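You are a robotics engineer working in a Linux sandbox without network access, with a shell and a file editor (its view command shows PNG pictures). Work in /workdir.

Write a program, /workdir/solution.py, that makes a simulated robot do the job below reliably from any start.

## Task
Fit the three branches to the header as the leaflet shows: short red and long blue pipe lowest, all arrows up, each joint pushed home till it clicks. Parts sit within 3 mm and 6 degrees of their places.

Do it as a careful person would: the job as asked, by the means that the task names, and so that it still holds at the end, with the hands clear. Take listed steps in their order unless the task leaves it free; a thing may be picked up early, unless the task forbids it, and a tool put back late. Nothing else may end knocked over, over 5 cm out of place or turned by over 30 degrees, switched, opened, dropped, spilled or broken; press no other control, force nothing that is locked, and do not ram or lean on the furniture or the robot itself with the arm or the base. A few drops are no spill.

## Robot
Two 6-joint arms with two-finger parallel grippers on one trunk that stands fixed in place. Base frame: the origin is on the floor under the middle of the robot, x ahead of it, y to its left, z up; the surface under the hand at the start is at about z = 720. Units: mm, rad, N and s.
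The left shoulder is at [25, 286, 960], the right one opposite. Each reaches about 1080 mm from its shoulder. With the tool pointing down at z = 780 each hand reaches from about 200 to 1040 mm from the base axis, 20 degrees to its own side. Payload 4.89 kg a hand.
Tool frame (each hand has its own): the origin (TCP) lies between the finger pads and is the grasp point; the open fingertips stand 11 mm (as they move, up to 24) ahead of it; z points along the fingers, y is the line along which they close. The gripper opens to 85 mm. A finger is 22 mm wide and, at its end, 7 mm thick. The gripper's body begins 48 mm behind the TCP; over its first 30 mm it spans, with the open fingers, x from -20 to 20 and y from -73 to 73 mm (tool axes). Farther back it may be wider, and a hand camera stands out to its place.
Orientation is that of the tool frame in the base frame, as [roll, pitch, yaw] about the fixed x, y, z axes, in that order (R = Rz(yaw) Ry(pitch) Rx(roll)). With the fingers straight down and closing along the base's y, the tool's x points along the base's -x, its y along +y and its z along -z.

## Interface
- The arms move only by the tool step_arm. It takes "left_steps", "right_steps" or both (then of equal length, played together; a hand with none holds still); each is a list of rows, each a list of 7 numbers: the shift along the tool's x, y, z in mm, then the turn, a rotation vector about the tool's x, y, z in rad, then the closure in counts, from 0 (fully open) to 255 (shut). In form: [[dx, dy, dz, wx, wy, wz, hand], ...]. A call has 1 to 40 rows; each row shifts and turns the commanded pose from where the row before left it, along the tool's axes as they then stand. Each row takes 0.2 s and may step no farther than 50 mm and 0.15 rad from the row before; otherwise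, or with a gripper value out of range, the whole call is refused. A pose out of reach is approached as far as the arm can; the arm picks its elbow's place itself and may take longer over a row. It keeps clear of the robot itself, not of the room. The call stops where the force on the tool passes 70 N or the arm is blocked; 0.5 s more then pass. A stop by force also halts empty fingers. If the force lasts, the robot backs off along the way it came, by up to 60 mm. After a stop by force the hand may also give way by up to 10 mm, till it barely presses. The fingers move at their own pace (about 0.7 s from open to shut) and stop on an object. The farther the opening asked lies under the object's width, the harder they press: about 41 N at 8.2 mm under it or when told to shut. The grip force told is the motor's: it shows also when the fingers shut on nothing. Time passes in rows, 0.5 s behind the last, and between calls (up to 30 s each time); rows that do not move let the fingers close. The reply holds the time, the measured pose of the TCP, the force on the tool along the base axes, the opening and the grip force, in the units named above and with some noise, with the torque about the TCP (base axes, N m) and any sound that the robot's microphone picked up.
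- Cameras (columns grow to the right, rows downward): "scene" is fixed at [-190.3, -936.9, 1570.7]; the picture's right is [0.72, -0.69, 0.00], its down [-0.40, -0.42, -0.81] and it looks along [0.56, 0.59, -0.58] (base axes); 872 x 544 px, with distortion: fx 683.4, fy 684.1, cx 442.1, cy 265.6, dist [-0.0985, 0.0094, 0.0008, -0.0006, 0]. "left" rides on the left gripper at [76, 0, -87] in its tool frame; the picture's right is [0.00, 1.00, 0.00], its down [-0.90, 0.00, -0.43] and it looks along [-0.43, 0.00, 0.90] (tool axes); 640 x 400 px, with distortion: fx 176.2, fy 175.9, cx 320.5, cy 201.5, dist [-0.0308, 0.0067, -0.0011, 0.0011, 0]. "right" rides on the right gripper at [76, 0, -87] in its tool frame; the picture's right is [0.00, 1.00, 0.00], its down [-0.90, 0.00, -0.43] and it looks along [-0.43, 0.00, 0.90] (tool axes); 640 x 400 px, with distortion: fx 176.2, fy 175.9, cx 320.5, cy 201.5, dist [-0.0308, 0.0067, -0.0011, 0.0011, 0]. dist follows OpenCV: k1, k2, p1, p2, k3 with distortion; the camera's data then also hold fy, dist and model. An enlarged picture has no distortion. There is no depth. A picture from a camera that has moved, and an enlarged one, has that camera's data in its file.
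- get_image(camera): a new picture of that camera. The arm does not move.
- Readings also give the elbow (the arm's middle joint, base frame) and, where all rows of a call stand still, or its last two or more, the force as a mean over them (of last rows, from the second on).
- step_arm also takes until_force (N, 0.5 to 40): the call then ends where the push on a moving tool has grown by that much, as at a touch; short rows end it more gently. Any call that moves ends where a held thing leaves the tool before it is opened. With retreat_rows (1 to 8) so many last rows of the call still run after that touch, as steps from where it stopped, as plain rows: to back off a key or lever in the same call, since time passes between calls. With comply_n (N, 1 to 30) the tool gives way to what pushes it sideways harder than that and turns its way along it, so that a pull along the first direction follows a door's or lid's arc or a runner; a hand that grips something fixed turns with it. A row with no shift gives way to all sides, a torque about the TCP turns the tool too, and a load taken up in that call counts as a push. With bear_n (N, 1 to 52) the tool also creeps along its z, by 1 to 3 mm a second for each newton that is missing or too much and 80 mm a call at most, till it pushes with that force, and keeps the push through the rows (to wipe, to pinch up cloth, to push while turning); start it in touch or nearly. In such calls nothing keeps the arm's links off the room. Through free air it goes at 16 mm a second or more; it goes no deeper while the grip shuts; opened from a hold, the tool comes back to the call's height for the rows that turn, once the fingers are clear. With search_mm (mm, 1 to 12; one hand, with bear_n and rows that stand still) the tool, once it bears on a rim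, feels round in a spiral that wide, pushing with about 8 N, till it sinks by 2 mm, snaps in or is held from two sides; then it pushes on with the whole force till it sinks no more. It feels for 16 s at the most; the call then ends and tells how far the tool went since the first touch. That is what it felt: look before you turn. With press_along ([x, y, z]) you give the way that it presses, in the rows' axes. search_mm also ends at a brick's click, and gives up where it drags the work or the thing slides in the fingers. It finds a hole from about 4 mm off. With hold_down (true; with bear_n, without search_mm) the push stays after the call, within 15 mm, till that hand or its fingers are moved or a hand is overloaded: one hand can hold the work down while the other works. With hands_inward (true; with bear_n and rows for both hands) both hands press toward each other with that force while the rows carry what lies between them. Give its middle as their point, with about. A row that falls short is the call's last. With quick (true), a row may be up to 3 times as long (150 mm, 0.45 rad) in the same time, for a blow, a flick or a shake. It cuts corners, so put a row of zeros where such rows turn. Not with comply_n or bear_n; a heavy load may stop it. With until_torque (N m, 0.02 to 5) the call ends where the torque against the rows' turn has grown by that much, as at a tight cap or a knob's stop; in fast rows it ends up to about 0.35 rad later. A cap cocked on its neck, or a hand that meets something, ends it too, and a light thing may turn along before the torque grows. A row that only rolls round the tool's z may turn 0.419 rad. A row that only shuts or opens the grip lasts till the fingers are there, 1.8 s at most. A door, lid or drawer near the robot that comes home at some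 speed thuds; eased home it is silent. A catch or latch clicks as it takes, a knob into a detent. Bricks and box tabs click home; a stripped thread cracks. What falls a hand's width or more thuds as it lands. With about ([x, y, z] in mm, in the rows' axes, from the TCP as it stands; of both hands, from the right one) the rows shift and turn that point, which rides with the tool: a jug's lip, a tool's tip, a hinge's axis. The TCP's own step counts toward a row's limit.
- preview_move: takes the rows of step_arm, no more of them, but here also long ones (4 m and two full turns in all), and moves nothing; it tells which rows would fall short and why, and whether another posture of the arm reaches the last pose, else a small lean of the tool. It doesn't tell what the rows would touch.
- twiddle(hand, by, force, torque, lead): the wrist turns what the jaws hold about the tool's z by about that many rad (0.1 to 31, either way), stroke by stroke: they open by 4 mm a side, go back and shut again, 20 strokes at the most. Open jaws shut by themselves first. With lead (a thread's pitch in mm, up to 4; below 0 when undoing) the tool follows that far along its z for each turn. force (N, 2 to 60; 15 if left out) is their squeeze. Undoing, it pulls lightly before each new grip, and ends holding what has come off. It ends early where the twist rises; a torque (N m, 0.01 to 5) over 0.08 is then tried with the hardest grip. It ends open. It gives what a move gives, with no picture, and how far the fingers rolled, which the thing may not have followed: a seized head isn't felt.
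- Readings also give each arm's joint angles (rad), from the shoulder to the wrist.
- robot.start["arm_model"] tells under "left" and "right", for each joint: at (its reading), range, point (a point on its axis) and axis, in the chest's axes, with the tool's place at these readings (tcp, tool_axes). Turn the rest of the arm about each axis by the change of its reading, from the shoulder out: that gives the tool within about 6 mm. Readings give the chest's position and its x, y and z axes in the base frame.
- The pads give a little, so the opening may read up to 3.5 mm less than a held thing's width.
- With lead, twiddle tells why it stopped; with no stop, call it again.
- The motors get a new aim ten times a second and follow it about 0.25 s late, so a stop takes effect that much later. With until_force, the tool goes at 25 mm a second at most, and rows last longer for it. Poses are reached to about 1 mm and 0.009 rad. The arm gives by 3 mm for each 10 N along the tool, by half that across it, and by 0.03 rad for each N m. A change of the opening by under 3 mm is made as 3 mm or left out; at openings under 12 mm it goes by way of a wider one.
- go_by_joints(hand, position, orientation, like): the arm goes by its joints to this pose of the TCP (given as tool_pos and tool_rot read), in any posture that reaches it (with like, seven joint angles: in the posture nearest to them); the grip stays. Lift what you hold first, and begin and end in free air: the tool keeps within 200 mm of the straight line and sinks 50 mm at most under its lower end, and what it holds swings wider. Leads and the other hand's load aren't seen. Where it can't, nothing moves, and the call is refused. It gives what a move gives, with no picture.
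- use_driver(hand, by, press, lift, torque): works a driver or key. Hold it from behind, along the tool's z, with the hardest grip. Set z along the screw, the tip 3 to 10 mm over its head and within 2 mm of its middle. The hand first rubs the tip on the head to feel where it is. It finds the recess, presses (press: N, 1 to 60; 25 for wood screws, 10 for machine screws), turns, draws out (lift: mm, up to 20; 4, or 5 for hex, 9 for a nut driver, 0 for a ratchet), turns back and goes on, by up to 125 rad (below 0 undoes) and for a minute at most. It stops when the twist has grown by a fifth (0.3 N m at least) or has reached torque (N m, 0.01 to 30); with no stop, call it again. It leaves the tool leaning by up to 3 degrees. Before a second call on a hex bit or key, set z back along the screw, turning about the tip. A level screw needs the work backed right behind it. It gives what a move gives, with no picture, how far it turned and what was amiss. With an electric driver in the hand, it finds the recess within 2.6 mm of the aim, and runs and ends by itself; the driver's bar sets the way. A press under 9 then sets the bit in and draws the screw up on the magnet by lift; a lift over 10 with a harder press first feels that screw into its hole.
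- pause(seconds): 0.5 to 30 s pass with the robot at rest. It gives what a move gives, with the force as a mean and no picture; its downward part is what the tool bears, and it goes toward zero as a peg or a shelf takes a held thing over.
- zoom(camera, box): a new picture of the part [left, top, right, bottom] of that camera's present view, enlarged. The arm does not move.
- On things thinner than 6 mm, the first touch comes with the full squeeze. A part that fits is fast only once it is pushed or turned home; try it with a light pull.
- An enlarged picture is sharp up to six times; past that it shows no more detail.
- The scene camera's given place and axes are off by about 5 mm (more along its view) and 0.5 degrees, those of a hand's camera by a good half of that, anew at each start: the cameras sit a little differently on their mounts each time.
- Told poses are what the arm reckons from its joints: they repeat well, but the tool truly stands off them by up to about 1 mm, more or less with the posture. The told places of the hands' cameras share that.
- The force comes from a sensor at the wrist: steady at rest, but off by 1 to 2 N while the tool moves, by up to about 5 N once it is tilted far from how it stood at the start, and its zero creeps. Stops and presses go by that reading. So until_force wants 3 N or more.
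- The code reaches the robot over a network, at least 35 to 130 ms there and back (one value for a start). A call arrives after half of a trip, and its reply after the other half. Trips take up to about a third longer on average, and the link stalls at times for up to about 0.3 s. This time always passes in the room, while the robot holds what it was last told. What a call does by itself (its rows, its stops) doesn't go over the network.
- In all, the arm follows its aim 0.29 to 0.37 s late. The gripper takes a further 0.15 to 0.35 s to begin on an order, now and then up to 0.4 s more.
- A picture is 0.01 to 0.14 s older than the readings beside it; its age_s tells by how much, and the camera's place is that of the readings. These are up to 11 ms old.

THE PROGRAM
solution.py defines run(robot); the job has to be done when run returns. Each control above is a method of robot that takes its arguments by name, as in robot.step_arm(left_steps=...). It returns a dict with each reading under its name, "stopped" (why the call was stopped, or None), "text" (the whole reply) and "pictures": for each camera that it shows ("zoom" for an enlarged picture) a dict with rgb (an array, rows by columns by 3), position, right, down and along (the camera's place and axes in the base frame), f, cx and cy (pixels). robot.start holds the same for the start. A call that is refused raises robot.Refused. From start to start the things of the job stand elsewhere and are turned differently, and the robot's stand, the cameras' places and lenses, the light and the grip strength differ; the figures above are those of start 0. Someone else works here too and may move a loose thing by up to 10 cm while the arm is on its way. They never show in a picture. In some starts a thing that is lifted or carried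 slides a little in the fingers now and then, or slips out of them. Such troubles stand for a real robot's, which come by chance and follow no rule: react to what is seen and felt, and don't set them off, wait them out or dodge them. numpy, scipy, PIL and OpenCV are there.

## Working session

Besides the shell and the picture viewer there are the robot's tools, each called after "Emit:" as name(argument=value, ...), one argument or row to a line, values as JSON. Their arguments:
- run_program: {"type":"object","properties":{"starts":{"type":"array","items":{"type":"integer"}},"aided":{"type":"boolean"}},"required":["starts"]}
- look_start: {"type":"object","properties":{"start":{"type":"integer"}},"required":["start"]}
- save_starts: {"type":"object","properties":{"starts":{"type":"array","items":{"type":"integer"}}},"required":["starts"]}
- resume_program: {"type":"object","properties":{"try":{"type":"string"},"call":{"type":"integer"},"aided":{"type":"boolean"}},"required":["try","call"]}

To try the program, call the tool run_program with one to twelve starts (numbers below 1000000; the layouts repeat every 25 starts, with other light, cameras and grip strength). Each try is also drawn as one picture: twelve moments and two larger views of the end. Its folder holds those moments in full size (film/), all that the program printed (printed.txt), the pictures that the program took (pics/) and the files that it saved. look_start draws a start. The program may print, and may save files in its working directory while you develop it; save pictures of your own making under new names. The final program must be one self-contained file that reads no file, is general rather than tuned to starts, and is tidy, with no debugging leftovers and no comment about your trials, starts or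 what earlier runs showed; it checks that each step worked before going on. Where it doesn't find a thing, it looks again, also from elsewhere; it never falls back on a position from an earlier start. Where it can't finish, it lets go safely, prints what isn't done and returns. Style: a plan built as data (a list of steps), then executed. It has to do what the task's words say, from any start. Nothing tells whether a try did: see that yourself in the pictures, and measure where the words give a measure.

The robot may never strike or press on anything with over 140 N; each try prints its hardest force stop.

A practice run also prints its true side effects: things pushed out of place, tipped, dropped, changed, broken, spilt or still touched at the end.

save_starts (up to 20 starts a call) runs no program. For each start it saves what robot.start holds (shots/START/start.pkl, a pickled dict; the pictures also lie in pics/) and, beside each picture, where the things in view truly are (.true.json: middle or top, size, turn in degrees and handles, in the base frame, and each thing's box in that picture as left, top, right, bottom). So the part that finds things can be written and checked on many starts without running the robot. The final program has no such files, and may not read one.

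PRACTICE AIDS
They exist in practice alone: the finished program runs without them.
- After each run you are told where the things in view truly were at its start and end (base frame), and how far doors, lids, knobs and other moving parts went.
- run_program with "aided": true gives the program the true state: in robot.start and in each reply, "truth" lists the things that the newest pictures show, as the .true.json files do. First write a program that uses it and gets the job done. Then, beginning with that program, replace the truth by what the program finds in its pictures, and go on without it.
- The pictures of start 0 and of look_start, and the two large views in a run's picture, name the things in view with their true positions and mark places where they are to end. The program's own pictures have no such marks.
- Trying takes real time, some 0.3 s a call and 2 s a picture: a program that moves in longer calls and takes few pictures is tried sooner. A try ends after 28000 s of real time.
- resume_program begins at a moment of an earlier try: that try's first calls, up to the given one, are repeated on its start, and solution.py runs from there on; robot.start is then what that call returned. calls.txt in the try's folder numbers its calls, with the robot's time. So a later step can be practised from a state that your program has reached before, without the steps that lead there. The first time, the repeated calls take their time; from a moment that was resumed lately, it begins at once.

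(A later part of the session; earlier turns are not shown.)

View /tmp/e.png

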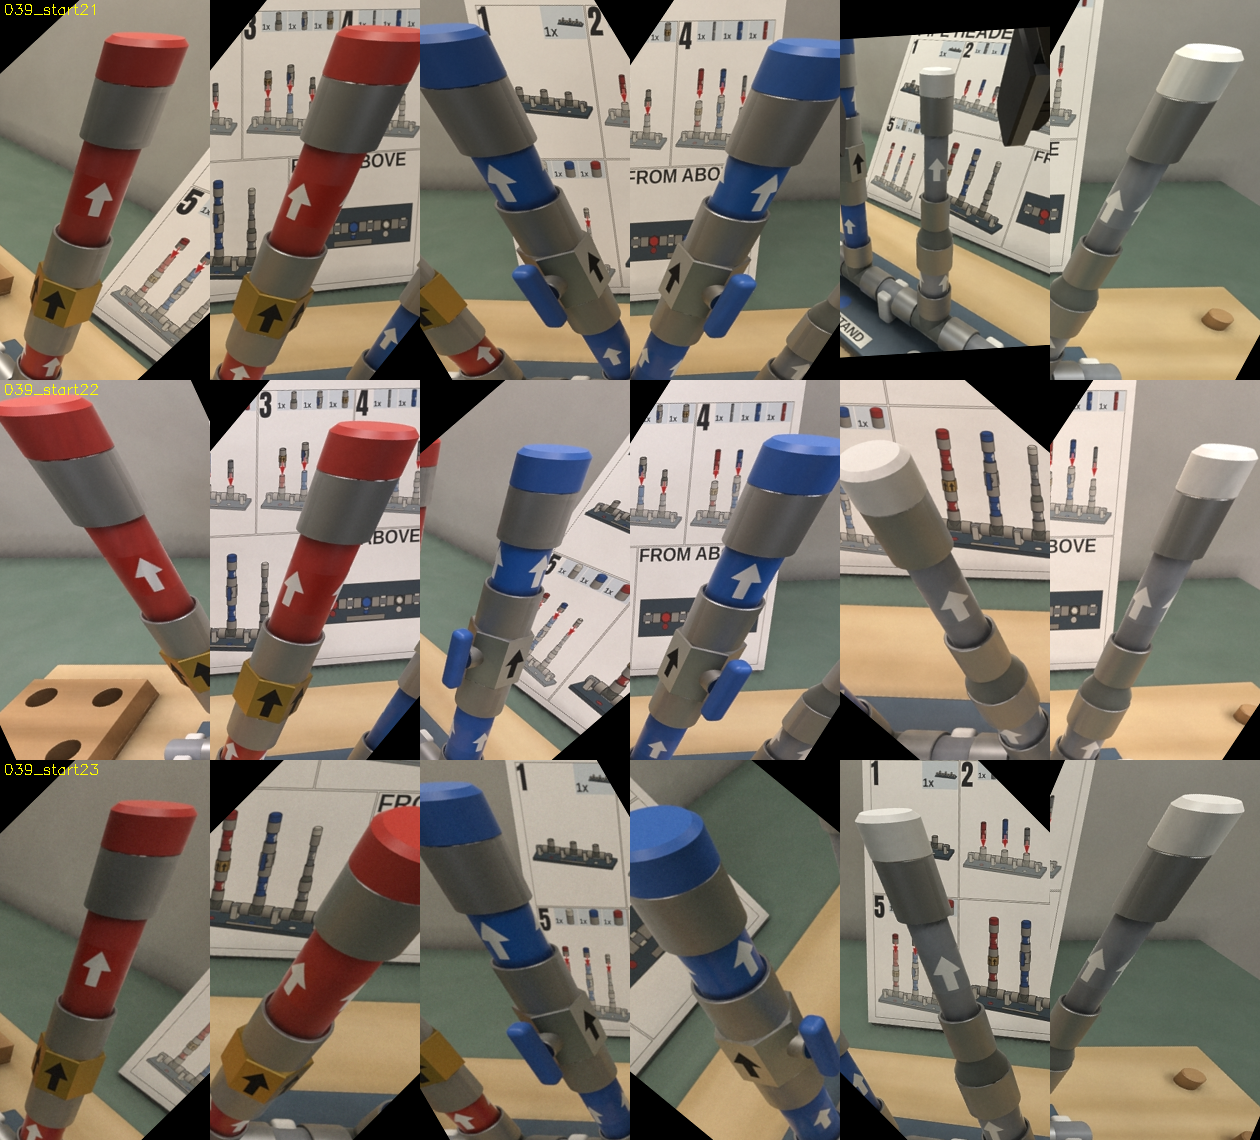

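View /tmp/e2.png

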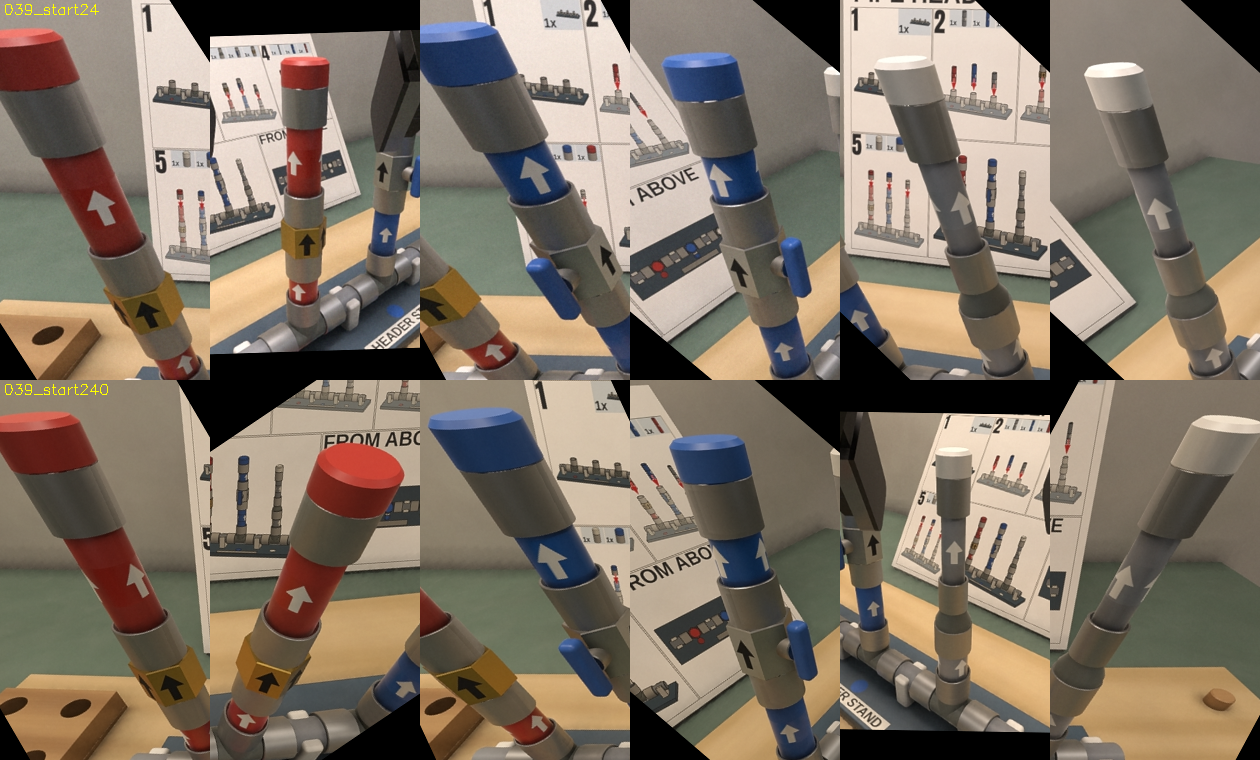

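View /tmp/low.png

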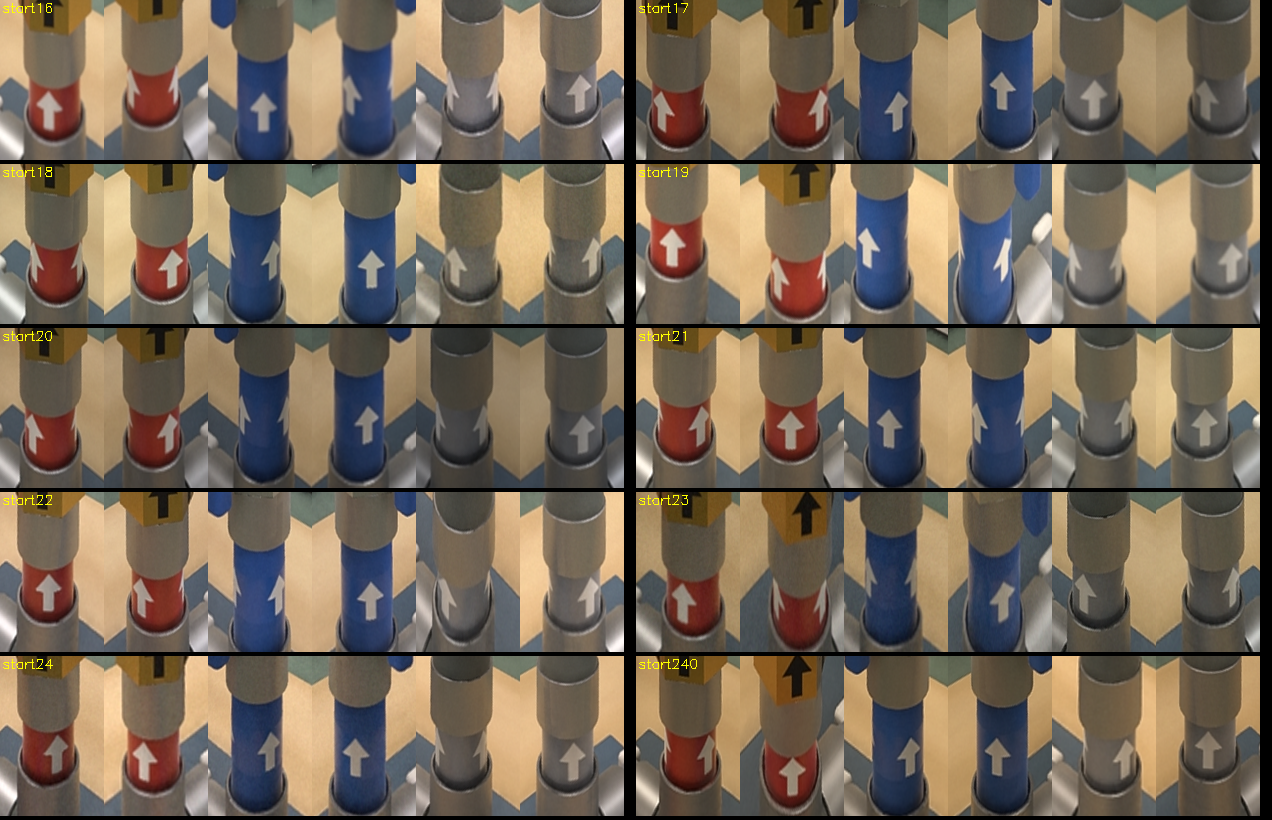

